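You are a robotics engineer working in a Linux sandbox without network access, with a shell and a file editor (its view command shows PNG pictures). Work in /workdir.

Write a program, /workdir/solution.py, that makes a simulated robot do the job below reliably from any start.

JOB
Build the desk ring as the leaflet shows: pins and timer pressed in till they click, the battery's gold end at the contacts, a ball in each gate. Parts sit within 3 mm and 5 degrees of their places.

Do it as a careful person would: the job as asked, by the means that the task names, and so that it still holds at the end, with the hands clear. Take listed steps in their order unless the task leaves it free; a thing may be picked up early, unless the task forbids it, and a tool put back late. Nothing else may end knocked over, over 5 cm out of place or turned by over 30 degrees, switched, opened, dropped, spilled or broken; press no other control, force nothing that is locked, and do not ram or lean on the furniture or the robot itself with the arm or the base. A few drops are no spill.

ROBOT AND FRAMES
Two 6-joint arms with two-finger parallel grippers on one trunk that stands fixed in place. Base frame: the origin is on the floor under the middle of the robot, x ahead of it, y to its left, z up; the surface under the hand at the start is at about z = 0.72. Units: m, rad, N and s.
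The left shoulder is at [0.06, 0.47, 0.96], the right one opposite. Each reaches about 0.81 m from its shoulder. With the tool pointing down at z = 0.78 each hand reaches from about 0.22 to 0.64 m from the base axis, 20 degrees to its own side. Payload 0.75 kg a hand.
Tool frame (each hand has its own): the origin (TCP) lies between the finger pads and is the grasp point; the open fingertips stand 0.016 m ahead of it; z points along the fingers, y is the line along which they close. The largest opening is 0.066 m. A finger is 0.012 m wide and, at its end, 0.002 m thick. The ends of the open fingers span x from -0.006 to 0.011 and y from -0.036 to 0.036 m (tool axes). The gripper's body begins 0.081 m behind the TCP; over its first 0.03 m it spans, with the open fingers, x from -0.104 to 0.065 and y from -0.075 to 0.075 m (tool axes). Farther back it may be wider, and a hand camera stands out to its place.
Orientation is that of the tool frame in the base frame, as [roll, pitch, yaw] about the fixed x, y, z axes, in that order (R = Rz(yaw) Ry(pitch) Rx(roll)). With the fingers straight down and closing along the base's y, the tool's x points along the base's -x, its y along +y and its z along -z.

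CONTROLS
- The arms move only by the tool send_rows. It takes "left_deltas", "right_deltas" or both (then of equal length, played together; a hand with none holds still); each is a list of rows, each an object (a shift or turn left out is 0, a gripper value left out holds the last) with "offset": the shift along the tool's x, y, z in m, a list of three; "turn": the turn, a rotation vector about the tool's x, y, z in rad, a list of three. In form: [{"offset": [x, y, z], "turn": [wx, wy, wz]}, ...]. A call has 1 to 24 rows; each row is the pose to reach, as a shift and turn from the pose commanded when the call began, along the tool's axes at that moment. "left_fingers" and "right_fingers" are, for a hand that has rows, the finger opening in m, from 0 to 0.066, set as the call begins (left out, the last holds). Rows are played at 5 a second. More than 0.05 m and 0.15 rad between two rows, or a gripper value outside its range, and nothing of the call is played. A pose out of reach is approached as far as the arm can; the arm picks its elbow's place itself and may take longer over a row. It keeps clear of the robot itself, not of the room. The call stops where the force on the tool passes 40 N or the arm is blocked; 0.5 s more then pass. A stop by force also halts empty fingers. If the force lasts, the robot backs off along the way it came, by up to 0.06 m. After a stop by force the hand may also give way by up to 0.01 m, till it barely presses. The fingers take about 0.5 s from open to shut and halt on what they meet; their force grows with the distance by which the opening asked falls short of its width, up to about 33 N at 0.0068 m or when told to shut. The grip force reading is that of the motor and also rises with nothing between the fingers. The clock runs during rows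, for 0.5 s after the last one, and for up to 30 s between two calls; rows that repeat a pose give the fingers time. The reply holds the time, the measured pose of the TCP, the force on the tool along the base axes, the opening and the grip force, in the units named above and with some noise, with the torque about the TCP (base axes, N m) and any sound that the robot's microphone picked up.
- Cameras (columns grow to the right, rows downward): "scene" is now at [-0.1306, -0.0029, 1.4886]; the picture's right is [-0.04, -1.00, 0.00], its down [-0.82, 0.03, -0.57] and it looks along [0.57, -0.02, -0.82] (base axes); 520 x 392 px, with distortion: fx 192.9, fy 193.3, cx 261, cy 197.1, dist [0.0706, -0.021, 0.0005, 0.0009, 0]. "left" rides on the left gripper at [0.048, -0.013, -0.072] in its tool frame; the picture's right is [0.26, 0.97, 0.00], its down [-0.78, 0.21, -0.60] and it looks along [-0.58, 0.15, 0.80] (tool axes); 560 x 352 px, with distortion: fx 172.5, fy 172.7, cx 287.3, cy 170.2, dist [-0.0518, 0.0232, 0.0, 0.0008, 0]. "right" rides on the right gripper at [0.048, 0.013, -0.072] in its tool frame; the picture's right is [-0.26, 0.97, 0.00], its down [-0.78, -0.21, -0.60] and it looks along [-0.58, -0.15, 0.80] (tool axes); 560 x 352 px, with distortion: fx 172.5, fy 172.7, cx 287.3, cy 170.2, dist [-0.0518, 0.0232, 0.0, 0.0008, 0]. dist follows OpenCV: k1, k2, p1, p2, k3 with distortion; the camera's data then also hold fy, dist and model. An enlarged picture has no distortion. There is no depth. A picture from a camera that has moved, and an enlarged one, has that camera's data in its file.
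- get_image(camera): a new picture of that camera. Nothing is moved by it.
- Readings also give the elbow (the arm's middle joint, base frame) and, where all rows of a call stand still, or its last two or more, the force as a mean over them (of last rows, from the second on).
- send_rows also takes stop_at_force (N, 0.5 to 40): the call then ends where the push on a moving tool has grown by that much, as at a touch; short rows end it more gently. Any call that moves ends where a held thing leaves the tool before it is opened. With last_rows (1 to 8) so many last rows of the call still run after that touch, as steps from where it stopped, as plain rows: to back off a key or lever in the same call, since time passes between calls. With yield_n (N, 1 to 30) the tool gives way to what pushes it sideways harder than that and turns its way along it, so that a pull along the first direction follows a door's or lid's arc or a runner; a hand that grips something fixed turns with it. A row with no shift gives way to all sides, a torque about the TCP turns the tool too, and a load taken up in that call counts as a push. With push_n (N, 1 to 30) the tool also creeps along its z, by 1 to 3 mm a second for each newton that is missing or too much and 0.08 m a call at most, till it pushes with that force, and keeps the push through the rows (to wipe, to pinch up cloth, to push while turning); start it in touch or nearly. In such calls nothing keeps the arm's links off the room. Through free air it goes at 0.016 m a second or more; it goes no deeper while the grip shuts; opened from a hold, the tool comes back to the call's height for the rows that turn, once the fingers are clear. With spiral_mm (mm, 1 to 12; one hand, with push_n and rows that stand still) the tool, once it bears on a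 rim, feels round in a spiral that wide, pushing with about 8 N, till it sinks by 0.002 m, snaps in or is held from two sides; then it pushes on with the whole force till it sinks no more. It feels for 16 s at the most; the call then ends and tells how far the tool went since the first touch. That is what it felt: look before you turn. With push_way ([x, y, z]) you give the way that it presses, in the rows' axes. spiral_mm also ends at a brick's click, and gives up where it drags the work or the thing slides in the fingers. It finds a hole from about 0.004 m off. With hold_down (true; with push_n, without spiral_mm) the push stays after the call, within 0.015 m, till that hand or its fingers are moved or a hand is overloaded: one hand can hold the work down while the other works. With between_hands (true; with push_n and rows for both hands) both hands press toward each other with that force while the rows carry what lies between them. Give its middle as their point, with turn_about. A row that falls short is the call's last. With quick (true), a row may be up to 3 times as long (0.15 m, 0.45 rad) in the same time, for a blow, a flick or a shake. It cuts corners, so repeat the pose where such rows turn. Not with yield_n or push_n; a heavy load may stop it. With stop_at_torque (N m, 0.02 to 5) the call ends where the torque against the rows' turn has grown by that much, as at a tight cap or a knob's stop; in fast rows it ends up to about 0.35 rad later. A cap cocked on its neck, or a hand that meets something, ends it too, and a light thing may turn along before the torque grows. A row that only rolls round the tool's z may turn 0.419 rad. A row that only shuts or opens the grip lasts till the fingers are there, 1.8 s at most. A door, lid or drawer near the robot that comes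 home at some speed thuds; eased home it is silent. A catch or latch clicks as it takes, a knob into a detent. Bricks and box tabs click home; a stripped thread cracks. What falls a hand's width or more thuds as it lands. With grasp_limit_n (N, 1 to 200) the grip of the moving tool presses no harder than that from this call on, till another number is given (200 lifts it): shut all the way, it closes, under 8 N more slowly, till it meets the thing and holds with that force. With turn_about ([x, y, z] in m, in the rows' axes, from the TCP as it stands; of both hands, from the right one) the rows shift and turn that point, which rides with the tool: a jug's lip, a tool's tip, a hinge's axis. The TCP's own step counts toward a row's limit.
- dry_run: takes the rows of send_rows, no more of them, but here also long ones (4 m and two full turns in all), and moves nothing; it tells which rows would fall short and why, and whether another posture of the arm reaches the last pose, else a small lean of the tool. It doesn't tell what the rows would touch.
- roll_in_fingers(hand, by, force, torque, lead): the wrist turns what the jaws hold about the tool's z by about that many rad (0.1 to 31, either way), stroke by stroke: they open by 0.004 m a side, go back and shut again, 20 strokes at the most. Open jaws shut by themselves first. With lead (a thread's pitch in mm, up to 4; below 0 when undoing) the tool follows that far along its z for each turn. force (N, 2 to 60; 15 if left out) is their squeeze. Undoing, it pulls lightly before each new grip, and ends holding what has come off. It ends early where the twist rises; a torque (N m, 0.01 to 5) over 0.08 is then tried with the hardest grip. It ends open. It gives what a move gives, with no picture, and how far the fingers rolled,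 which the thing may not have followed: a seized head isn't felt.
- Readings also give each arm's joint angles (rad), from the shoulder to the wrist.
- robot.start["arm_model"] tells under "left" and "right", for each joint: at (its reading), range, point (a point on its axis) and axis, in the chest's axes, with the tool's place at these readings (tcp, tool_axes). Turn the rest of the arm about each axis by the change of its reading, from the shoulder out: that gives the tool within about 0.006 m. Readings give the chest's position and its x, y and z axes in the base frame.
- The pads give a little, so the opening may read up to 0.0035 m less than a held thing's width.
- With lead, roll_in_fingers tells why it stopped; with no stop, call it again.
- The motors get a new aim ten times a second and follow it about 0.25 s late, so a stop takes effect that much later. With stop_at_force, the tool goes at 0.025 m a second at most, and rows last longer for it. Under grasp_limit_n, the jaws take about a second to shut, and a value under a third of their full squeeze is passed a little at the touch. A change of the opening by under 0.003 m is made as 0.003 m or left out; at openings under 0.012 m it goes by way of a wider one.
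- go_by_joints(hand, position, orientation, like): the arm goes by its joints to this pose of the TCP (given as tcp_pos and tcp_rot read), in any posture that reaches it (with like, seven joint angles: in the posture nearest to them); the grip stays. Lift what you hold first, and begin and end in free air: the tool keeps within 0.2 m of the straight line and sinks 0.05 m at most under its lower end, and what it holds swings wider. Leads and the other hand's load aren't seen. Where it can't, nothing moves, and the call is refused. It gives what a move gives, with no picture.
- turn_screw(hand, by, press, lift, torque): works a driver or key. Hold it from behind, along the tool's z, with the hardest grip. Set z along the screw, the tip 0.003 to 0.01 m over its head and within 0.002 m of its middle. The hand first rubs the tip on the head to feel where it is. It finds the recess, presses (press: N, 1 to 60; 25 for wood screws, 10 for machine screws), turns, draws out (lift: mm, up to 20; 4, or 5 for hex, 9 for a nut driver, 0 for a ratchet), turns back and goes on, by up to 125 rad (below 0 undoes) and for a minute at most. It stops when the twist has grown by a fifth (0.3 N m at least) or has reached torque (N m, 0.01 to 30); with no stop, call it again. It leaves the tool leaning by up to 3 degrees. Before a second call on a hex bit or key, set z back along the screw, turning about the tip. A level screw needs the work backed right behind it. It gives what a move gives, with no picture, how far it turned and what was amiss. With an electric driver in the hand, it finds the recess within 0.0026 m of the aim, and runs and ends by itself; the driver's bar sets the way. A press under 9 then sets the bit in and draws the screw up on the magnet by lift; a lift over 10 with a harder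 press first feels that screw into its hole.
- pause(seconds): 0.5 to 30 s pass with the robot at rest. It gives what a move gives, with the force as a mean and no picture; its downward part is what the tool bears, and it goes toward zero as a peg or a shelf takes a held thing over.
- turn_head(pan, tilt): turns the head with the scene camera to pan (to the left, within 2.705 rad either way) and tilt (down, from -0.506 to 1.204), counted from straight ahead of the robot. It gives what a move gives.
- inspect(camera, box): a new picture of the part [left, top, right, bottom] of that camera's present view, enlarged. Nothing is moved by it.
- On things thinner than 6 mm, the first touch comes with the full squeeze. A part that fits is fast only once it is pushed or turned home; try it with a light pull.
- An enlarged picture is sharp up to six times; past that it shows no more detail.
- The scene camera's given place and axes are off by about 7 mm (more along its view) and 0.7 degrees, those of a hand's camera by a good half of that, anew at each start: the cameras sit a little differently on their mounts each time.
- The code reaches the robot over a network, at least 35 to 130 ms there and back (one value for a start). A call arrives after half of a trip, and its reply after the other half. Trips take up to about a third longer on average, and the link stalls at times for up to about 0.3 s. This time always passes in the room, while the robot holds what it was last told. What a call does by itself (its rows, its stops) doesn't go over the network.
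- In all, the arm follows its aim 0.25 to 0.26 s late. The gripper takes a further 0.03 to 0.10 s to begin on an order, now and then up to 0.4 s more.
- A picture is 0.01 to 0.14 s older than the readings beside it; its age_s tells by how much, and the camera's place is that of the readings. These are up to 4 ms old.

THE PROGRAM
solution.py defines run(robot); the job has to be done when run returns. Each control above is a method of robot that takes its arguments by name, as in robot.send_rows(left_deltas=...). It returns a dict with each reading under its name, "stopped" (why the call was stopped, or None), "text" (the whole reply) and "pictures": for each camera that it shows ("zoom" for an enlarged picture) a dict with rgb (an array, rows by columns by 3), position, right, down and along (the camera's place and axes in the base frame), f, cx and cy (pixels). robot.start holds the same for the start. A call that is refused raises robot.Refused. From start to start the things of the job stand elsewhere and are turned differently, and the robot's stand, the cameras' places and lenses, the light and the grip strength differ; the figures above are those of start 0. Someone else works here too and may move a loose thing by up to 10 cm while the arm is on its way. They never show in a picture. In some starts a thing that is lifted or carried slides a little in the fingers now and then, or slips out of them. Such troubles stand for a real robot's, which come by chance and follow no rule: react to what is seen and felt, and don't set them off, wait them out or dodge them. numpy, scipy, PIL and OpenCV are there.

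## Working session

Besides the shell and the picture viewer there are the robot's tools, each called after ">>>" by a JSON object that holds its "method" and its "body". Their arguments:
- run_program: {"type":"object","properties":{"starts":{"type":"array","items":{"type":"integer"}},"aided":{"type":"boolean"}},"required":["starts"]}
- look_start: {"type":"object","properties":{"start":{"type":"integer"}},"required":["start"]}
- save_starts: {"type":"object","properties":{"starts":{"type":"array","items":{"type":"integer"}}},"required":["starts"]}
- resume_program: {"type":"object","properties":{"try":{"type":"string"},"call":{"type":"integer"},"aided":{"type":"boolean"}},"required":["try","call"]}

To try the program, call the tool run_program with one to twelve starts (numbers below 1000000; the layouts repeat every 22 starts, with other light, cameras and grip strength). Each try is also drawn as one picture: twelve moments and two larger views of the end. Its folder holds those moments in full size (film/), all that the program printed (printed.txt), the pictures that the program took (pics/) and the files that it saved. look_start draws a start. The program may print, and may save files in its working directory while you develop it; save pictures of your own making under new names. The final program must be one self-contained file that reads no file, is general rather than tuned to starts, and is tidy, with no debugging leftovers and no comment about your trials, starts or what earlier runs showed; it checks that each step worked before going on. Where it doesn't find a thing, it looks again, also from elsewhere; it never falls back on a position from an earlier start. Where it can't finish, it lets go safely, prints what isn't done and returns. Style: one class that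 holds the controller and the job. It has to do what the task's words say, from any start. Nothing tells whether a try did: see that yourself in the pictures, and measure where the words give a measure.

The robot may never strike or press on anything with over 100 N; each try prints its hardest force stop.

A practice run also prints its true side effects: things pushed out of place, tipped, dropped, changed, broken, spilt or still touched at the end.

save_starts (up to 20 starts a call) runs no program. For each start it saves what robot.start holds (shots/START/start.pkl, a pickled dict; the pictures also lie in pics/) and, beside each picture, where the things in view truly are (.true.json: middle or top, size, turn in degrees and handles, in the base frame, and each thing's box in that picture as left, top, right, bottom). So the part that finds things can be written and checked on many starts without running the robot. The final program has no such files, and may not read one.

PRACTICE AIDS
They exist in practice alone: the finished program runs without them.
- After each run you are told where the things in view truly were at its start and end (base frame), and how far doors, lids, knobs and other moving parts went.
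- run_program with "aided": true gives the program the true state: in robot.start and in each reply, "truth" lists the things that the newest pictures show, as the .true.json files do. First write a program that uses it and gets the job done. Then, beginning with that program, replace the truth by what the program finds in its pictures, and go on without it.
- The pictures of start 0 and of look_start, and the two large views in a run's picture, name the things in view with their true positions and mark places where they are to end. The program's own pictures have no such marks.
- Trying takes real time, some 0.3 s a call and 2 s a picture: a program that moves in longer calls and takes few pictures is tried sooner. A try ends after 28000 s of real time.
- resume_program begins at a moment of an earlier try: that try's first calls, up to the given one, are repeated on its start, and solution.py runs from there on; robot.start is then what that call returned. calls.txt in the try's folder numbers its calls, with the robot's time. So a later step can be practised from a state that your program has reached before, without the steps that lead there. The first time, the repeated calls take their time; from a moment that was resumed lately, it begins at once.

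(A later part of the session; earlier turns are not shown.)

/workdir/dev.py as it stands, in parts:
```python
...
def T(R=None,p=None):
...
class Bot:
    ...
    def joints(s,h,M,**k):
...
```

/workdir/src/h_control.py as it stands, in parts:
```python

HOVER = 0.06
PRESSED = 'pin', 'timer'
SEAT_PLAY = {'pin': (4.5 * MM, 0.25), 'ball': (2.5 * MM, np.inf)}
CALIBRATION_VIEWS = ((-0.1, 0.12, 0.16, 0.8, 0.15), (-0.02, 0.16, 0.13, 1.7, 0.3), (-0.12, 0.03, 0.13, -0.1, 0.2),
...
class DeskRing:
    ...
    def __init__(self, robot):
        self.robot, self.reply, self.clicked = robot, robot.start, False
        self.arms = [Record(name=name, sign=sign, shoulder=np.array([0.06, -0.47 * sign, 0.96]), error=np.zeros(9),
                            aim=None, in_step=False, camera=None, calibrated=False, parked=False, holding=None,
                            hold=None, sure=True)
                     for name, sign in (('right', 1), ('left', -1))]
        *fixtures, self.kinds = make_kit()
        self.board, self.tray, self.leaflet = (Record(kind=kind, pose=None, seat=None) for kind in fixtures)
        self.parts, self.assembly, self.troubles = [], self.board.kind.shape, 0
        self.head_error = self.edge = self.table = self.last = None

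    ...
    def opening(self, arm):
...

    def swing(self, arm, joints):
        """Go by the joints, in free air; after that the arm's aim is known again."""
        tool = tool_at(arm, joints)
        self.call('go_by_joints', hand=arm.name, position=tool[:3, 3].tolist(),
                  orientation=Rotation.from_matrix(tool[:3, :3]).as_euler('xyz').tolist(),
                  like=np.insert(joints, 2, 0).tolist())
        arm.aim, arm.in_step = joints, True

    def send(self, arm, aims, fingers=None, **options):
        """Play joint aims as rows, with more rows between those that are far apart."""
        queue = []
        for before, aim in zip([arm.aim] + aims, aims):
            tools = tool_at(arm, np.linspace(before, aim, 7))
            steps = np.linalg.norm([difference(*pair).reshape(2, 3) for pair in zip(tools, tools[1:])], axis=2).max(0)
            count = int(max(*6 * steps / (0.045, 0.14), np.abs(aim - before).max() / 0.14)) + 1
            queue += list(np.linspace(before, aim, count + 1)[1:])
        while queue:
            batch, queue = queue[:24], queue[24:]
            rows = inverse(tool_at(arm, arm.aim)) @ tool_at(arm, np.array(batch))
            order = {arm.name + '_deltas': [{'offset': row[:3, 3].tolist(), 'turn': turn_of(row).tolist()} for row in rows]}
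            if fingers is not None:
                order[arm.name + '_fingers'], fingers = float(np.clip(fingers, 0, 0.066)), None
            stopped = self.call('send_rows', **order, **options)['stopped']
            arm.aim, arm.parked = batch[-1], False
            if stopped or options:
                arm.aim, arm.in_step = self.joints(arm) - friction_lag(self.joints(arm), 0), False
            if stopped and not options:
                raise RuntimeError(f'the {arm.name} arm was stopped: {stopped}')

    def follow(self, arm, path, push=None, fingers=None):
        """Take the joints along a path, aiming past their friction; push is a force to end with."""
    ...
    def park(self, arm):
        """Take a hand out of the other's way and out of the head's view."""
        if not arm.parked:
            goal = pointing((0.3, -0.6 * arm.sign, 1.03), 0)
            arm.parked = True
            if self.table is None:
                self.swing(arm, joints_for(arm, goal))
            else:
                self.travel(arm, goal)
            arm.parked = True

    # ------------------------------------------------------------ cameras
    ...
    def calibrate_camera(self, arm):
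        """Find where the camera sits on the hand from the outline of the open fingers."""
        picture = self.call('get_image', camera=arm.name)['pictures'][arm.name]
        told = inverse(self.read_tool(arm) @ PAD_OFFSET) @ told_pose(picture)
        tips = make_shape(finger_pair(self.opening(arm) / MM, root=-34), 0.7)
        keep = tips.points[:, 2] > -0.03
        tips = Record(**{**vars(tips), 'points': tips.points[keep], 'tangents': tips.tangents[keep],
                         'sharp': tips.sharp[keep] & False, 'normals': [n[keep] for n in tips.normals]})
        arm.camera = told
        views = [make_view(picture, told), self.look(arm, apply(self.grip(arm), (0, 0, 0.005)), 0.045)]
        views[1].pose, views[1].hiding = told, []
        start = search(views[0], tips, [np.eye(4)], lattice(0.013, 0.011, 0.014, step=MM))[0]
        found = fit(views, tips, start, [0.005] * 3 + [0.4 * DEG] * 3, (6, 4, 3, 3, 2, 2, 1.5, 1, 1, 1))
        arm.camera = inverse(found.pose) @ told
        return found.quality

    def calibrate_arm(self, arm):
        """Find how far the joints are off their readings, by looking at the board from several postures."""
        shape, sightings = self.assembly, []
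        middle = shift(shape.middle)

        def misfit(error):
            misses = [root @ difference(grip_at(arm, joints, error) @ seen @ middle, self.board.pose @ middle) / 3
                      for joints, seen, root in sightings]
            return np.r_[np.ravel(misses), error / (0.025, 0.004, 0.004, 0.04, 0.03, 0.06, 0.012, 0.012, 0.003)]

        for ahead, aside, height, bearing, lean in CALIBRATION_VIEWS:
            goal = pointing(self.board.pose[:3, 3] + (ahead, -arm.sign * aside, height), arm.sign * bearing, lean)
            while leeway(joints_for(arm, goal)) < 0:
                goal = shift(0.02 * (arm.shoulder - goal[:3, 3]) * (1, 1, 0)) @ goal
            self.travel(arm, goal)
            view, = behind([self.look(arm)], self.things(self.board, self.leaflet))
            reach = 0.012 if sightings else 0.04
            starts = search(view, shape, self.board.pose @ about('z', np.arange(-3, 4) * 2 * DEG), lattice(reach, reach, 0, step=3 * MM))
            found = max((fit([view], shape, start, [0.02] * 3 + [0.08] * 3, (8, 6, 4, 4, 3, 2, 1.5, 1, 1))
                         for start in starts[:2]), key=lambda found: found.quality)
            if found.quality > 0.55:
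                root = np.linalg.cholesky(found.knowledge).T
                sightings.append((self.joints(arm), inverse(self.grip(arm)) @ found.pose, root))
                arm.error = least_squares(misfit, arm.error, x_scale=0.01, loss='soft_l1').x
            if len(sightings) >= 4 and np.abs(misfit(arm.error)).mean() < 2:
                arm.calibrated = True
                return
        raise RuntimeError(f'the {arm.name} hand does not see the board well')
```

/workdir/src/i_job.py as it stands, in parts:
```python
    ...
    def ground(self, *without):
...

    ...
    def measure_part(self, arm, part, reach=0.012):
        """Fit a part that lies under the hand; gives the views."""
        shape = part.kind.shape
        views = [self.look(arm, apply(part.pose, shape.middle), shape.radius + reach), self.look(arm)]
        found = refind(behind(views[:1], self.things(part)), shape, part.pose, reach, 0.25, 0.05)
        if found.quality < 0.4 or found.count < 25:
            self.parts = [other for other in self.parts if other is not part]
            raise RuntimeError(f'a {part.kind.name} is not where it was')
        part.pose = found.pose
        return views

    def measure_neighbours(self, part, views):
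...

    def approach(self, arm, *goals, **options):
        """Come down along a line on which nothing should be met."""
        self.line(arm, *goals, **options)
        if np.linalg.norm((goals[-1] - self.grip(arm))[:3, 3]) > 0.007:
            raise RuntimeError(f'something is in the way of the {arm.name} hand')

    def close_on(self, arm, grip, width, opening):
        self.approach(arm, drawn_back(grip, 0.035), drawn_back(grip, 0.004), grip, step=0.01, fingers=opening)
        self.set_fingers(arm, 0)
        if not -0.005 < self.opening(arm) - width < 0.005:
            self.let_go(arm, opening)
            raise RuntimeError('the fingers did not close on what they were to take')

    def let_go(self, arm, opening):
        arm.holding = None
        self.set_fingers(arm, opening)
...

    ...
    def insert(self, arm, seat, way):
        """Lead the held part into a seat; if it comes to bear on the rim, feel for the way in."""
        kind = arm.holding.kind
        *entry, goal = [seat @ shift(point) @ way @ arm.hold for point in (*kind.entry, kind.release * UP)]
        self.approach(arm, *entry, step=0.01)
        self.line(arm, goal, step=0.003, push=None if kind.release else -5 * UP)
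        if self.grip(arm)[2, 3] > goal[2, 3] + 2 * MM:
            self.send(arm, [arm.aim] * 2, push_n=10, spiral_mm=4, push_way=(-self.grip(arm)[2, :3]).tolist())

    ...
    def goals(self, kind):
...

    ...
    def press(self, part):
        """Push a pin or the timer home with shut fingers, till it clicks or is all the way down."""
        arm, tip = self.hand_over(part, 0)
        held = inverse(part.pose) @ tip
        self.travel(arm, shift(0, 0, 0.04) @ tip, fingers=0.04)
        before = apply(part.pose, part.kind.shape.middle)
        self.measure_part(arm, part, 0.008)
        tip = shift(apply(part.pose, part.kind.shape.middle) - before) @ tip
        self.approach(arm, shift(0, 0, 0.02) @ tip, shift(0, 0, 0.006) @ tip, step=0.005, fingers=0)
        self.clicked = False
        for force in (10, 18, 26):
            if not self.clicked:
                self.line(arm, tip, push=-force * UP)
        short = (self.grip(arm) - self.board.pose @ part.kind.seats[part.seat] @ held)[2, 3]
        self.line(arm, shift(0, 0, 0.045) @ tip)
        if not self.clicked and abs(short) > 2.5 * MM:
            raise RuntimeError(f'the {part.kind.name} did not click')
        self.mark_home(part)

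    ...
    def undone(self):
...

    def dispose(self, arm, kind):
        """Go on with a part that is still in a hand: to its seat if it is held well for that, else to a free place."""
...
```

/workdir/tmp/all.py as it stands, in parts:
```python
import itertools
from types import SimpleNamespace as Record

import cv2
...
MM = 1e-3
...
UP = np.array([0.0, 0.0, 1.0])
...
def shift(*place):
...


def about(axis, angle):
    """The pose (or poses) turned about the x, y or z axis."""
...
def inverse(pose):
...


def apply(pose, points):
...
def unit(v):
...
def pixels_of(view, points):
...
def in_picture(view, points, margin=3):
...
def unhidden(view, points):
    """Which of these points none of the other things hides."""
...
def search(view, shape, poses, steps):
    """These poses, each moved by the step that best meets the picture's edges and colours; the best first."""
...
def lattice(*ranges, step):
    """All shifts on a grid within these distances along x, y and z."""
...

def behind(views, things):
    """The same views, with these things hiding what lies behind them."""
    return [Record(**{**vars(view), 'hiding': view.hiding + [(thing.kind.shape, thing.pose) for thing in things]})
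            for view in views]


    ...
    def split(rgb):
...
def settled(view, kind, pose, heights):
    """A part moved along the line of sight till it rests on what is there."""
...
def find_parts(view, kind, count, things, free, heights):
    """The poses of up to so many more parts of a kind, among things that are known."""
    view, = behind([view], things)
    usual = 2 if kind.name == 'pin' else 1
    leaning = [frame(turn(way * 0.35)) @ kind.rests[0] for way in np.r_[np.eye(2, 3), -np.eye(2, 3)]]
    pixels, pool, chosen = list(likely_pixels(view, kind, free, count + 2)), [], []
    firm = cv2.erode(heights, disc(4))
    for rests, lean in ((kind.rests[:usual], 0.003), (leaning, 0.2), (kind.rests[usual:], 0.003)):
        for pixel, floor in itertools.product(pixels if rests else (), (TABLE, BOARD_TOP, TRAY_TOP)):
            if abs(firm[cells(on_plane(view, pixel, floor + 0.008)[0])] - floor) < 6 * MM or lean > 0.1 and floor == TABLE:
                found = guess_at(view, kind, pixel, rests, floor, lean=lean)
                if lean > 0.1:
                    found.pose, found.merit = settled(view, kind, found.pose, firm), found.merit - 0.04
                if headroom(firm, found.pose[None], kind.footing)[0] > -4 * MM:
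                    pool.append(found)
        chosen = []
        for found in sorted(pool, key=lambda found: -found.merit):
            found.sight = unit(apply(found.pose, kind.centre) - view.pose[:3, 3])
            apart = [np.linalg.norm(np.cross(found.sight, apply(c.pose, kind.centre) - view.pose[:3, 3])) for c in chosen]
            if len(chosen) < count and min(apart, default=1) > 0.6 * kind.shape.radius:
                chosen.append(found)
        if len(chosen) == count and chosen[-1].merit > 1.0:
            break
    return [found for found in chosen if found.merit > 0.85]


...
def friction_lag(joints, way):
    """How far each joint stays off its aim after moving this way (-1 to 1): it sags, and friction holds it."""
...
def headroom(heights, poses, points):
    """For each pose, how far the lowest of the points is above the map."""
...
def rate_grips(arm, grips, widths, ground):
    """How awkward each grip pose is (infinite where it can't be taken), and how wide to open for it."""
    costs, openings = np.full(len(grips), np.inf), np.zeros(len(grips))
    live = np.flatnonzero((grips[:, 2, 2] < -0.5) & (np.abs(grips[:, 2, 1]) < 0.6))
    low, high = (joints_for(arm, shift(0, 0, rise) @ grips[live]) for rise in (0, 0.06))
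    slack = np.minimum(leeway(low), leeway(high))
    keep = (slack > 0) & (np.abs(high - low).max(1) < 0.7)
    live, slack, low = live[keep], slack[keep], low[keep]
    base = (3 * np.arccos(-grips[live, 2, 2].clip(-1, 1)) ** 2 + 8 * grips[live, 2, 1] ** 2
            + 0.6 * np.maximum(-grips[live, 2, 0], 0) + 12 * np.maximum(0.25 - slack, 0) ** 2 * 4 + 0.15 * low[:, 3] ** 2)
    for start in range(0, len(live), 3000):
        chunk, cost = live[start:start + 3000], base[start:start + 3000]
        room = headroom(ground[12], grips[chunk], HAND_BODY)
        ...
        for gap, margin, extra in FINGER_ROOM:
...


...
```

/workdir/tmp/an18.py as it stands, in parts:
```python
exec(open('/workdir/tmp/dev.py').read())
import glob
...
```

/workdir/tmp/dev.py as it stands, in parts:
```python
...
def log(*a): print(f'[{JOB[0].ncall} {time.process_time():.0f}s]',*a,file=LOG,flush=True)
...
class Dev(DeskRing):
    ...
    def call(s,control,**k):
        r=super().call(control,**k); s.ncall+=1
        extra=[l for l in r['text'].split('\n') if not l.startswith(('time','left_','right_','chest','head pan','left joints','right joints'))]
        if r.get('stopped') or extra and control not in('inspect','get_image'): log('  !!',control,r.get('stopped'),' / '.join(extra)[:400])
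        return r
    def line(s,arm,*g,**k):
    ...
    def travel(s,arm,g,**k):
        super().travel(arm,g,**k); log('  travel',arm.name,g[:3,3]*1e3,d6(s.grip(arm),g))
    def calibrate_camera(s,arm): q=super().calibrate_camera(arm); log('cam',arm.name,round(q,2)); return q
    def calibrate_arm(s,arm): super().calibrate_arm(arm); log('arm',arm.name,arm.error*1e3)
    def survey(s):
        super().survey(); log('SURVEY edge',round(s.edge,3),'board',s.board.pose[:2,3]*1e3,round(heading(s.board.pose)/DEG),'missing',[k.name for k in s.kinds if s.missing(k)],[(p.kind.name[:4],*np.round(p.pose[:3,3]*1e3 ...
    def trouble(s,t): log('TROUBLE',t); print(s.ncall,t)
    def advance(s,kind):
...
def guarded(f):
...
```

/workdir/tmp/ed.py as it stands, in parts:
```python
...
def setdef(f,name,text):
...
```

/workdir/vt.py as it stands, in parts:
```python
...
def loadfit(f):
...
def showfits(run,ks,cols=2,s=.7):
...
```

>>> {"method": "resume_program", "body": {"try": "017_start5", "call": 243, "aided": true}}

```text
start 5: the program ran to its end; ended at 877 s after 219 calls; force stops 0; side effects: none; picture: runs/020_start5/film.png
truly, at the start (base frame, m): ring board middle [0.514, -0.065, 0.732], turned -92.0 degrees; coil block middle [0.579, -0.264, 0.743], turned -179.0 degrees; gate block middle [0.547, -0.341, 0.735], turned -105.0 degrees; coil block middle [0.702, -0.414, 0.743], turned -122.0 degrees; gate block middle [0.502, -0.461, 0.735], turned -177.0 degrees; grey ring curve middle [0.432, 0.198, 0.734], turned 166.0 degrees; green ring curve middle [0.44, 0.399, 0.734], turned 23.0 degrees; grey ring curve middle [0.591, 0.15, 0.734], turned -63.0 degrees; green ring curve middle [0.577, 0.376, 0.734], turned 95.0 degrees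; runner ball middle [0.34, -0.184, 0.728], turned -8.0 degrees; runner ball middle [0.325, -0.305, 0.728], turned 25.0 degrees; battery pack middle [0.446, 0.28, 0.729], turned 0.0 degrees; ring pin middle [0.421, -0.244, 0.74], turned -89.0 degrees; ring pin middle [0.422, -0.292, 0.74], turned -89.0 degrees; ring pin middle [0.422, -0.34, 0.74], turned -89.0 degrees; ring pin middle [0.423, -0.388, 0.74], turned -89.0 degrees
truly, at the end (base frame, m): ring board middle [0.408, -0.038, 0.732], turned -92.0 degrees; coil block middle [0.505, -0.04, 0.757], turned -92.0 degrees; gate block middle [0.41, 0.059, 0.749], turned 178.0 degrees; coil block middle [0.311, -0.035, 0.757], turned 89.0 degrees; gate block middle [0.405, -0.134, 0.749], turned 178.0 degrees; grey ring curve middle [0.487, -0.12, 0.748], turned -137.0 degrees; green ring curve middle [0.325, -0.116, 0.748], turned 133.0 degrees; grey ring curve middle [0.33, 0.045, 0.748], turned 43.0 degrees; green ring curve middle [0.491, 0.04, 0.748], turned -46.0 degrees; runner ball middle [0.41, 0.059, 0.76], turned 141.0 degrees; runner ball middle [0.405, -0.135, 0.76], turned -63.0 degrees; battery pack middle [0.374, -0.037, 0.743], turned -91.0 degrees; ring pin middle [0.31, 0.066, 0.742], turned 161.0 degrees; ring pin middle [0.505, -0.141, 0.742], turned -139.0 degrees; ring pin middle [0.304, -0.135, 0.742], turned -46.0 degrees; lap timer middle [0.44, -0.038, 0.749], turned -92.0 degrees
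calls 462 cpu 47 MB 546 undone []
```

```bash
cd /workdir; grep -v "neighbours\|travel" runs/020_start5/log.txt | cut -c1-170 | sed -n '/^\[31[0-9]/,$p' | sed 's/stopped in row 2 (.* hand): it sank and bears again.*/spiral/' | head -100
```

```text
[311 16s]   fit#26 part pin q0.75 n146 [ 0.9  0.8 -1.4][-0.4 -0.3  3.4]
[311 16s]   fit#27 fixture board q0.66 n442 [ 0.6  0.3 -0.2][-0.1 -0.  -0.1]
[311 16s] PUT pin seat 2 [0.1 0.4 7.1][-0.3 -0.3  3.5]
[317 16s]   fit#28 part pin q0.70 n142 [-1.5 -1.   0.3][ 0.7 -0.2 14.7]
[318 16s]   line approach [-1.1  0.5 -2.8][ 0.1  0.1 -0.2] F [-0.1 -0.4  1.2] w0.0 
[319 16s]   !! send_rows None heard: snap
[319 16s]   line press [-1.7 -0.7 -6.2][0.3 0.1 0. ] F [-2.2  2.4 16.4] w0.0 [ -0.  -0. -10.]
[320 16s]   line press [-2.7  2.  -9.3][0.2 0.2 0. ] F [-1.3 -0.9 -1.9] w0.0 
[325 17s]   fit#29 part pin q0.57 n148 [-3.1 -2.7  0.1][-0.2 -0.1  1. ]
[326 17s]   line approach [-1.3 -0.1 -1.1][-0.2  0.3  0. ] F [-1.   0.5  1. ] w0.0 
[327 17s]   !! send_rows None heard: snap
[327 17s]   line press [-1.5 -0.2 -6.8][-0.1  0.3  0.2] F [ 5.2  3.1 18.1] w0.0 [ -0.  -0. -10.]
[328 17s]   line press [-0.7 -0.4 -3.1][-0.5  0.5 -0.2] F [-0.9 -1.  -2.4] w0.0 
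[332 17s]   fit#30 part pin q0.80 n148 [-3.3 -4.1 -0.2][-0.2 -0.3 -3.4]
[333 17s]   line approach [-1.4 -1.9 -3.3][ 0.  -0.3 -0.4] F [-0.4 -0.3  0.3] w0.0 
[334 18s]   !! send_rows None heard: snap
[334 18s]   line press [-1.5 -1.5 -5.4][-0.2 -0.2 -0.2] F [ 1.5 -4.  15.8] w0.0 [ -0.  -0. -10.]
[335 18s]   line press [-2.6  0.5 -8.5][ 0.7  0.2 -0.1] F [-0.3  1.1 -2.9] w0.0 
[339 18s]   fit#31 part pin q0.51 n146 [-2.7  0.5 -0.6][-0.2  0.7 -1.1]
[340 18s]   line approach [ 0.9 -0.4  0.6][-0.  0.  0.] F [0.7 0.2 1.5] w0.0 
[341 18s]   !! send_rows None heard: snap
[341 18s]   line press [-0.7 -1.3 -4.4][-0.3  0.3 -0.2] F [ 2.7  1.9 11.8] w0.0 [ -0.  -0. -10.]
[342 18s]   line press [-0.7 -1.6 -2.3][-0.2  0.1  0.1] F [ 0.3  0.  -3.3] w0.0 
[342 18s] LEG timer right cost 2.2 from [ 334.8 -377.2  724.9] tilt 13 w 46.0 hold [ 0.  -4.8 27.5] to [441.  -40.4 736.3]
[345 19s]   fit#32 part timer q0.85 n252 [-6.9  1.8 -0.1][ 0.8 -0.3 -2.1]
[346 19s]   line approach [ 0.4 -0.5  1.4][-0.1  0.2  0.1] F [-2.4 -1.2  1.5] w60.1 
[348 19s]   line take [-2.3  0.  -2. ][-0.2  0.2 -0.2] F [-0.7 -0.3 -2.7] w44.9 
[351 19s]   fit#35 hold timer q0.94 n209 [ 0.6  0.2 -1. ][0.4 0.1 0.1]
[351 20s]   fit#36 fixture board q0.65 n720 [-0.5 -2.3  0.2][-0.  0.  0.]
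[352 20s]   line approach [-0.1 -0.2 -0.7][0.  0.1 0. ] F [-2.  -4.2  1.2] w44.9 
[353 20s]   line insert [0.3 1.5 5.9][ 0.1 -0.3  0.1] F [-6.  -5.9 19.8] w44.9 [-0. -0. -5.]
[354 20s]   !! send_rows None the right tool went since the first touch: [-0.0021, -0.0021, -0.003]
[356 20s]   line let_go [-13.1  -0.5 -16.1][-1.6  2.   0.3] F [-0.1 -1.7 -2.7] w59.7 
[358 20s]   fit#37 part timer q0.91 n232 [-2.5 -0.2  3.6][ 0.5 -0.7  0.6]
[358 20s]   fit#38 fixture board q0.63 n432 [-1.9 -0.2  0.2][-0.  0. -0.]
[358 20s] PUT timer seat 0 [-0.6 -0.1  3.4][ 0.5 -0.7  0.6]
[362 21s]   fit#39 part timer q0.75 n282 [-0.3 -0.3  0.2][-0.2 -2.5 -0.1]
[363 21s]   line approach [-0.7 -0.5 -0.3][-0.2  0.4  0.1] F [0.4 1.  0.9] w0.0 
[364 21s]   !! send_rows None heard: snap
[364 21s]   line press [-0.  -0.6 -2. ][-0.1 -0.2  0. ] F [ 2.3  1.1 19.1] w0.0 [ -0.  -0. -10.]
[365 21s]   line press [-0.2 -0.9 -4. ][-0.2 -0.1 -0.3] F [-0.6  0.2 -2.5] w0.0 
[365 24s] LEG battery left cost 16.3 from [434.9 273.4 737.6] tilt 38 w 26.0 hold [ 7.6  0.  -0.9] to [324.4 157.6 743.8]
[371 24s]   fit#40 part battery q0.68 n212 [ 0.9  1.5 -1.2][-2.1 -1.1 -0.1]
[371 27s] LEG battery left cost 17.1 from [435.6 275.2 736.3] tilt 2 w 48.0 hold [ 0.  -0.  -3.5] to [335.  150.  737.6]
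[374 28s]   fit#41 part battery q0.61 n183 [1. 0. 1.][ 3.1 -2.5 -0.3]
[375 28s]   line approach [-0.9  0.6 -0.7][-0.   0.3  0.2] F [-2.4  2.2  1.8] w62.0 
[377 28s]   line take [-2.8  1.4 -3.9][0.2 0.3 0.3] F [ 0.9 -0.3 -2.9] w47.2 
[380 28s]   fit#42 hold battery q0.64 n176 [ 0.3 -0.3  1.2][ 0.8 -1.7 -0.2]
[381 28s]   line put [ 2.  -1.6  0.3][-0.2 -0.2  0.2] F [-1.4  1.6  2.9] w47.2 [-0.  -0.  -1.5]
[383 28s]   line let_go [ 0.5  1.8 -2.6][ 0.2  0.2 -0. ] F [-0.8  0.4 -1.5] w62.0 
[385 29s]   fit#43 part battery q0.58 n183 [ 2.4 -1.3 -0.3][-0.2  0.6  0.6]
[385 29s] PUT battery seat None [-35.6 190.4 -14.3][ -90.5 -155.2    0.7]
[385 31s] LEG battery left cost 14.8 from [337.5 148.7 737.3] tilt 46 w 26.0 hold [-8.8  0.   0.2] to [343.8 158.8 743.8]
[388 32s]   fit#44 part battery q0.86 n160 [-0.1 -1.2  1.2][ 0.7 -2.7  0.4]
[389 32s]   line approach [-0.1  0.6  1. ][ 0.2 -0.3 -0.1] F [-3.   2.1  2.1] w40.3 
[391 32s]   line take [-0.1  0.1 -2. ][ 0.1 -0.2 -0.3] F [ 4.  -1.8 -3.1] w24.8 
[394 32s]   fit#45 hold battery q0.68 n147 [ 1.5  0.9 -2. ][-1.5  0.4 -0.4]
[395 32s]   line put [-0.1 -1.2 -0.9][-0.2  0.1  0. ] F [-1.   4.   3.7] w24.8 [-0.  -0.  -1.5]
[397 32s]   line let_go [-0.5 -0.6 -2. ][-0.3  0.1 -0.2] F [ 1.4 -3.9 -2.7] w39.9 
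[399 33s]   fit#46 part battery q0.64 n173 [-2.2 -1.4  1.3][ 1.6 -0.4  0.6]
[399 33s] PUT battery seat None [-25.2 205.3   2.3][ 42.6  99.7 103.5]
[399 35s] LEG battery left cost 6.2 from [341.6 157.3 744.9] tilt 59 w 26.0 hold [-6.2  0.  25.3] to [373.  -41.7 735.5]
[402 36s]   fit#47 part battery q0.66 n148 [ 1.2 -2.6  0.4][-3.3  0.   1.3]
[402 39s] LEG battery left cost 6.8 from [343.  154.6 745.7] tilt 54 w 26.0 hold [-7.6  0.  24.4] to [373.  -41.7 735.5]
[405 39s]   fit#48 part battery q0.73 n171 [0.5 0.6 1.3][-1.   1.6 -0.7]
[406 39s]   line approach [-0.   0.2 -0. ][ 0.3 -0.1 -0.3] F [-3.2  2.1  2.7] w39.9 
[408 39s]   line take [ 0.4 -0.1 -2.6][ 0.  -0.2 -0.1] F [ 2.9 -2.3 -3.1] w24.8 
[412 39s]   fit#49 hold battery q0.81 n104 [ 0.3 -2.4 -2.1][-11.8   0.2  -0.3]
[412 40s]   fit#50 fixture board q0.74 n490 [-0.7 -1.9  0.8][-0.1 -0.1  0.1]
[413 40s]   line approach [-0.4  1.4 -1.6][ 0.5 -0.  -0. ] F [-3.4  4.5  0.8] w24.8 
[414 40s]   line insert [ 0.1 -0.8 -0.1][ 0.  -0.3 -0.2] F [-2.4  0.9  0.6] w24.8 None
[416 40s]   line let_go [-0.8  1.2 -4.3][ 0.4  0.2 -0.1] F [-0.3  0.5 -3.4] w39.9 
[418 40s]   fit#51 part battery q0.78 n132 [ 0.6 -0.1  0.8][-0.8 -0.5  0. ]
[418 40s]   fit#52 fixture board q0.66 n620 [-0.4 -0.   0.3][ 0.  -0.2  0. ]
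[418 40s] PUT battery seat 0 [ 1.  -0.   0.6][-0.9 -0.3 -0. ]
[418 41s] LEG ball right cost 4.5 from [ 339.1 -190.1  728. ] tilt 0 w 16.0 hold [ 0.  0. 13.] to [407.5  52.6 763.9]
[422 41s]   fit#53 part ball q0.90 n28 [-1.8  2.2  0.1][-0.1 -0.  -0.4]
[423 41s]   line approach [ 1.5 -0.7  1.4][-0.   0.1  0. ] F [-2.  -2.   1.4] w25.7 
[425 41s]   line take [-0.4 -1.9 -4.1][-0.2  0.3 -0.2] F [-0.1 -0.2 -2.7] w14.2 
[428 41s]   fit#55 hold ball q0.89 n18 [ 0.1 -0.4 -1.8][-1.5  0.   0. ]
[428 42s]   fit#56 fixture board q0.64 n808 [2.8 2.  0.7][-0.1 -0.1 -0.1]
[429 42s]   line approach [-0.5 -0.3 -1.2][-0.4  0.2  0.1] F [1.5 1.3 0.7] w14.2 
[430 42s]   line insert [-1.6 -1.3 -3.2][-0.5  0.5 -0. ] F [-1.8 -1.4  1.9] w14.2 None
[432 42s]   line let_go [-1.3 -1.7 -5.6][-0.4  0.1 -0. ] F [-0.1 -0.2 -2.8] w22.1 
[434 42s]   fit#57 part ball q0.92 n28 [-0.7 -0.5 -0.6][-0.1  0.1  0.1]
[434 42s]   fit#58 fixture board q0.59 n830 [-0.3 -0.4  0.4][ 0.  -0.1  0.1]
[434 42s] PUT ball seat 0 [-0.2 -0.1 -1. ][-0.2  0.2 -0. ]
[434 43s] LEG ball right cost 3.2 from [ 325.2 -311.1  728. ] tilt 0 w 16.0 hold [ 0.  0. 13.] to [ 406.9 -139.8  763.9]
[437 43s]   fit#59 part ball q0.97 n28 [-3.5  2.2  0.3][ 0.1  0.  -1. ]
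[438 43s]   line approach [4.4 1.3 2.1][ 0.3 -0.7 -0. ] F [0.  0.  2.6] w30.4 
[440 43s]   line take [-1.  -1.  -1.7][-0.2  0.4 -0.1] F [-0.7 -0.1 -3.9] w14.2 
[443 43s]   fit#61 hold ball q0.86 n23 [-0.   4.  -2.4][-0.4 -0.  -0. ]
[443 44s]   fit#62 fixture board q0.59 n900 [-4.3  1.1  0.1][-0.1  0.2  0.1]
[444 44s]   line approach [-0.1 -0.9  2.2][-0.  -0.3  0.1] F [1.2 0.5 1.4] w14.2 
[445 44s]   line insert [-0.2  0.2  0.5][ 0.1 -0.   0.1] F [-2.8 -2.4  1.3] w14.2 None
[447 44s]   line let_go [-0.3 -0.9 -5.6][-0.1  0.2 -0. ] F [-1.6 -1.5 -2.9] w22.1 
[449 44s]   fit#63 part ball q0.97 n28 [ 0.3  0.2 -0.5][0.  0.2 1.2]
[449 44s]   fit#64 fixture board q0.57 n873 [0.5 0.2 0.2][-0.   0.  -0.1]
[449 44s] PUT ball seat 1 [ 0.1  0.  -0.8][0.  0.1 1.3]
[462 47s] SURVEY edge 0.291 board [404.6 -41.5] -91 missing [] []
```

View /workdir/runs/020_start5/film.png

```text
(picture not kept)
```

```bash
cd /workdir; grep "travel\|let_go\|approach" runs/020_start5/log.txt | cut -c1-120 | tail -12; sed -n '419,438p' runs/020_start5/calls.txt | tr '\n' ';'; python -c "
from vt import *
showfits('020_start5',[41,44,46,48,51,57],cols=3,s=.42)"
```

```text
[419 41s]   travel left [ 300.  600. 1030.] [ 1.5 -0.4 -4.2][-0.6  1.   0.3]
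[420 41s]   travel right [ 339.1 -190.1  801. ] [3.1 0.4 4.5][ 0.6 -0.6  0.3]
[423 41s]   line approach [ 1.5 -0.7  1.4][-0.   0.1  0. ] F [-2.  -2.   1.4] w25.7 
[426 41s]   travel right [407.4  49.3 836.5] [ 0.3 -0.7 -1.3][-0.3  0.1  0.1]
[429 42s]   line approach [-0.5 -0.3 -1.2][-0.4  0.2  0.1] F [1.5 1.3 0.7] w14.2 
[432 42s]   line let_go [-1.3 -1.7 -5.6][-0.4  0.1 -0. ] F [-0.1 -0.2 -2.8] w22.1 
[435 43s]   travel right [ 325.2 -311.1  801. ] [ 2.6 -1.7  0.2][0.  0.1 0.2]
[438 43s]   line approach [4.4 1.3 2.1][ 0.3 -0.7 -0. ] F [0.  0.  2.6] w30.4 
[441 43s]   travel right [ 406.9 -139.8  836.9] [-1.2 -1.7 -0.2][0.1 0.1 0.4]
[444 44s]   line approach [-0.1 -0.9  2.2][-0.  -0.3  0.1] F [1.2 0.5 1.4] w14.2 
[447 44s]   line let_go [-0.3 -0.9 -5.6][-0.1  0.2 -0. ] F [-1.6 -1.5 -2.9] w22.1 
[451 45s]   travel right [ 300. -600. 1030.] [ 0.7 -1.6 -4.5][ 0.4  1.  -0.1]
419 820.8 s send_rows;420 825.4 s send_rows;421 825.5 s inspect;422 825.6 s get_image;423 828.5 s send_rows;424 830.0 s send_rows;425 831.8 s send_rows;426 836.9 s send_rows;427 837.0 s inspect;428 837.1 s get_image;429 839.6 s send_rows;430 841.5 s send_rows;431 842.9 s send_rows;432 844.7 s send_rows;433 844.8 s inspect;434 844.9 s get_image;435 849.6 s send_rows;436 849.7 s inspect;437 849.8 s get_image;438 852.6 s send_rows;
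```

View /workdir/tmp/m.png

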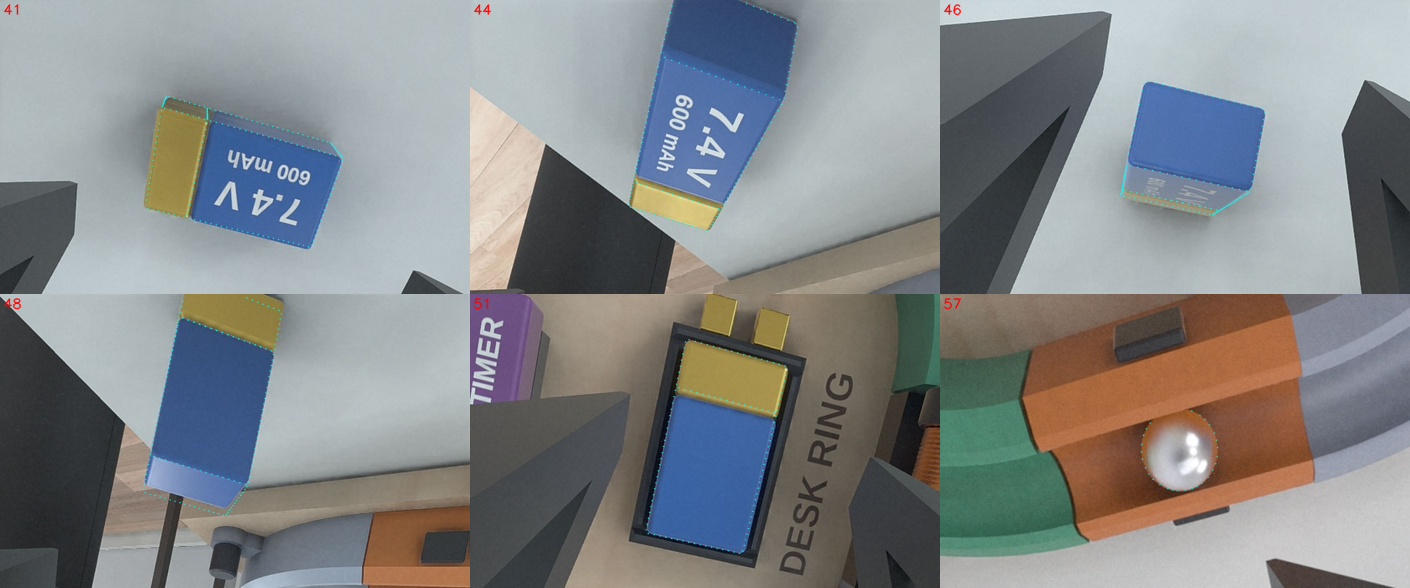

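```bash
cd /workdir; cat > tmp/e4.py <<'EOF'
from tmp.ed import *
rep('d','''def behind(views, things):''','''def label_up(view, pose):
    """The battery's pose, turned over if the face that is seen tells so: only its top has white print."""
    over = shift(0, 0, 17.6 * MM) @ about('x', np.pi)
    for face in (pose, pose @ over):
        points = apply(face, lattice(0.013, 0.009, 0, step=0.5 * MM) + (-0.006, 0, 0.0176))
        points = points[in_picture(view, points) & unhidden(view, points)]
        if len(points) > 1200 and unit(view.pose[:3, 3] - points[0]) @ face[:3, 2] > 0.5:
            red = view.tone[(*pixels_of(view, points).astype(int).T[::-1], 0)]
            return face if np.percentile(red, 94) > 1.35 * np.median(red) else face @ over
    return pose


def behind(views, things):''')
rep('e',"""                if lean > 0.1:
                    found.pose, found.merit = settled(view, kind, found.pose, firm), found.merit - 0.04
""","""                if lean > 0.1:
                    found.pose = settled(view, kind, found.pose, firm)
                found.merit -= doubt
""","    for rests, lean in ((kind.rests[:usual], 0.003), (leaning, 0.2), (kind.rests[usual:], 0.003)):",
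"    for rests, lean, doubt in ((kind.rests[:usual], 0.003, 0), (leaning, 0.2, 0.04), (kind.rests[usual:], 0.003, 0.06)):")
rep('g',"""    for start in range(0, len(live), 3000):""","""    for pose in arm.mishaps:
        near = np.linalg.norm(grips[live, :2, 3] - pose[:2, 3], axis=1) < 0.06
        base += 2 * near * np.exp(4 * (np.einsum('kij,ij->k', grips[live, :3, :3], pose[:3, :3]) - 3))
    for start in range(0, len(live), 3000):""")
rep('h',"hold=None, sure=True)","hold=None, sure=True, mishaps=[])",
"""            if stopped or options:
                arm.aim, arm.in_step = self.joints(arm) - friction_lag(self.joints(arm), 0), False
            if stopped and not options:
""","""            if stopped or options:
                arm.aim, arm.in_step = self.joints(arm) - friction_lag(self.joints(arm), 0), False
            if options and not stopped:
                self.swing(arm, arm.aim)
            if stopped and not options:
""",'''"""Go by the joints, in free air; after that the arm's aim is known again."""''','''"""Go by the joints; after that the arm's aim is known again."""''',
"""        arm.camera = inverse(found.pose) @ told
        return found.quality
""","""        arm.camera = inverse(found.pose) @ told
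        return found.quality > 0.85
""",
"""        shape, sightings = self.assembly, []
        middle = shift(shape.middle)
""","""        shape, sightings, arm.error = self.assembly, [], np.zeros(9)
        middle, camera_known = shift(shape.middle), self.calibrate_camera(arm)
""",
"""            self.travel(arm, goal)
            view, = behind""","""            self.travel(arm, goal)
            camera_known = camera_known or self.calibrate_camera(arm)
            view, = behind""",
"            if found.quality > 0.55:\n                root","            if camera_known and found.quality > 0.55:\n                root",
"np.abs(misfit(arm.error)).mean() < 2:","np.abs(misfit(arm.error)).mean() < 2 and np.abs(arm.error[6:]).max() < 0.02:")
rep('i',"""        part.pose = found.pose
        return views
""","""        part.pose = label_up(views[0], found.pose) if part.kind.name == 'battery' else found.pose
        return views
""",
"""        self.approach(arm, *entry, step=0.01)
        self.line(arm, goal, step=0.003, push=None if kind.release else -5 * UP)
        if self.grip(arm)[2, 3] > goal[2, 3] + 2 * MM:
            self.send(arm, [arm.aim] * 2, push_n=10,""","""        force = 12 if kind.name == 'timer' else 5
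        self.line(arm, self.approach(arm, *entry, step=0.01) @ goal, step=0.003, push=None if kind.release else -force * UP)
        if self.grip(arm)[2, 3] > goal[2, 3] + 2 * MM and not self.clicked:
            self.send(arm, [arm.aim] * 2, push_n=force + 5,""",
"""        self.approach(arm, shift(0, 0, 0.02) @ tip, shift(0, 0, 0.006) @ tip, step=0.005, fingers=0)
""","""        tip = self.approach(arm, shift(0, 0, 0.02) @ tip, shift(0, 0, 0.006) @ tip, step=0.005, fingers=0) @ tip
""")
setdef('i','approach','''
    def approach(self, arm, *goals, **options):
        """Come down along a line on which nothing should be met. If the hand ends off it, do so anew and
        allow for that; gives the allowance."""
        start, allowance = self.grip(arm), np.eye(4)
        for last in (False, False, True):
            self.line(arm, *(allowance @ goal for goal in goals), **options)
            miss = (goals[-1] - self.grip(arm))[:3, 3]
            if np.linalg.norm(miss) > 0.008:
                raise RuntimeError(f'something is in the way of the {arm.name} hand')
            if last or np.linalg.norm(miss / (1.8, 1.8, 2.8)) < MM:
                return allowance
            self.line(arm, *goals[-2::-1], start)
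            allowance = shift(0.85 * miss) @ allowance
''')
setdef('i','build','''
    def progress(self):
        return sum(part.home + (part.seat is not None) for part in self.parts)

    def build(self):
        """Work through the leaflet. After a trouble, and at the end, look the table over and go on from what is there."""
        look_again, best = self.table is None, 0
        for _ in range(MOST_STEPS):
            try:
                if look_again:
                    self.survey()
                    look_again = False
                for arm in self.arms:
                    if not arm.calibrated and not any(other.holding for other in self.arms):
                        self.calibrate_arm(arm)
                if not self.undone():
                    return
                self.advance(self.undone()[0])
                look_again = not self.undone()
            except RuntimeError as trouble:
                self.note(trouble)
                look_again = True
            if self.progress() > best:
                best, self.troubles = self.progress(), 0
                for arm in self.arms:
                    arm.mishaps = []
            if self.troubles > MOST_TROUBLES:
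                return

    def note(self, trouble):
        """Shun the hand pose in which a trouble came; if troubles keep coming, distrust the arm's calibration."""
        print(f'Looking again: {trouble}.')
        self.troubles += 1
        for arm in self.arms:
            if not arm.parked:
                arm.mishaps.append(self.grip(arm))
                arm.calibrated &= bool(arm.holding) or self.troubles % 4 > 0

    def lower(self, arm):
        """Set what a hand holds straight down on what is below it."""
        grip = self.grip(arm)
        room = headroom(self.ground()[2], (grip @ inverse(arm.hold))[None], arm.holding.kind.footing)[0]
        self.line(arm, shift(0, 0, -room) @ grip)
        self.let_go(arm, self.opening(arm) + 0.012)

    def finish(self):
        """Leave the hands empty and clear, and tell what isn't done."""
        for arm in self.arms:
            for empty_hand in (lambda: self.dispose(arm, None), lambda: self.lower(arm)):
                with suppress(RuntimeError):
                    if arm.holding:
                        empty_hand()
            with suppress(RuntimeError):
                self.park(arm)
        names = ', '.join(kind.name for kind in self.undone())
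        print(f'Not done: {names}.' if names else 'The desk ring is built.')
''')
rep('a',"import itertools\n","import itertools\nfrom contextlib import suppress\n")
rep('h',"HOVER = 0.06\n","HOVER = 0.06\nMOST_STEPS, MOST_TROUBLES = 150, 9\n")
rep('/workdir/tmp/dev.py',"    def calibrate_camera(s,arm): q=super().calibrate_camera(arm); log('cam',arm.name,round(q,2)); return q","    def calibrate_camera(s,arm): q=super().calibrate_camera(arm); log('cam',arm.name,q); return q",
"    def trouble(s,t): log('TROUBLE',t); print(s.ncall,t)","    def note(s,t): log('TROUBLE',t); print(s.ncall,end=' '); super().note(t)\n    def all(s): s.build(); s.finish()",
"extra=[l for l in r['text'].split('\\n') if not l.startswith(('time','left_','right_','chest','head pan','left joints','right joints'))]",
"extra=[l.replace('the commanded pose is now the measured one','CM').replace('it sank and bears again, or is held from two sides','SANK').replace('tool went since the first touch','') for l in r['text'].split('\\n') if not l.startswith(('time','left_','right_','chest','head pan','left joints','right joints'))]",
"log('  !!',control,r.get('stopped'),' / '.join(extra)[:400])","log('  !!',control,bool(r.get('stopped')),' / '.join(extra)[:400])")
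EOF
python tmp/e4.py; python - <<'EOF'
from vt import *
for k in (40,41,44,46,48,51):
    d=loadfit(f'runs/020_start5/fits/{k:03d}.pkl'); X=d['pose']; Y=label_up(d['views'][0],X); print(k,X[2,2].round(2),Y[2,2].round(2),np.allclose(X,Y))
EOF
cat > solution.py <<'EOF'
exec(open('/workdir/tmp/dev.py').read())
os.environ['KEEP']='1'
def run(robot): guarded(Dev(robot).all)
EOF
cat > tmp/sum.py <<'EOF'
import sys,glob,re
for d in sorted(glob.glob(f'/workdir/runs/{sys.argv[1]}*')):
    L=open(d+'/log.txt').read().split('\n')
    print('==',d.split('/')[-1],'legs',sum('LEG' in l for l in L),'spirals',sum('!!' in l and 'right tool' not in l and (': [' in l) for l in L),'approaches',sum('line approach' in l for l in L),L[-2][:60])
    for l in L:
        m=re.search(r'fit#\d+ (\w+) .* q([\d.]+)',l)
        if 'TROUBLE' in l or 'Error' in l or 'PUT' in l and 'None' in l or m and m.group(1)!='neighbours' and float(m.group(2))<.5 or '!!' in l and 'SANK' not in l and 'heard: snap'!=l.split('False ')[-1].strip(): print('  ',l[:150])
EOF
```

```text
40 -1.0 1.0 False
41 -1.0 1.0 False
44 -1.0 1.0 False
46 0.02 0.02 True
48 -0.05 0.05 False
51 1.0 -1.0 False
```

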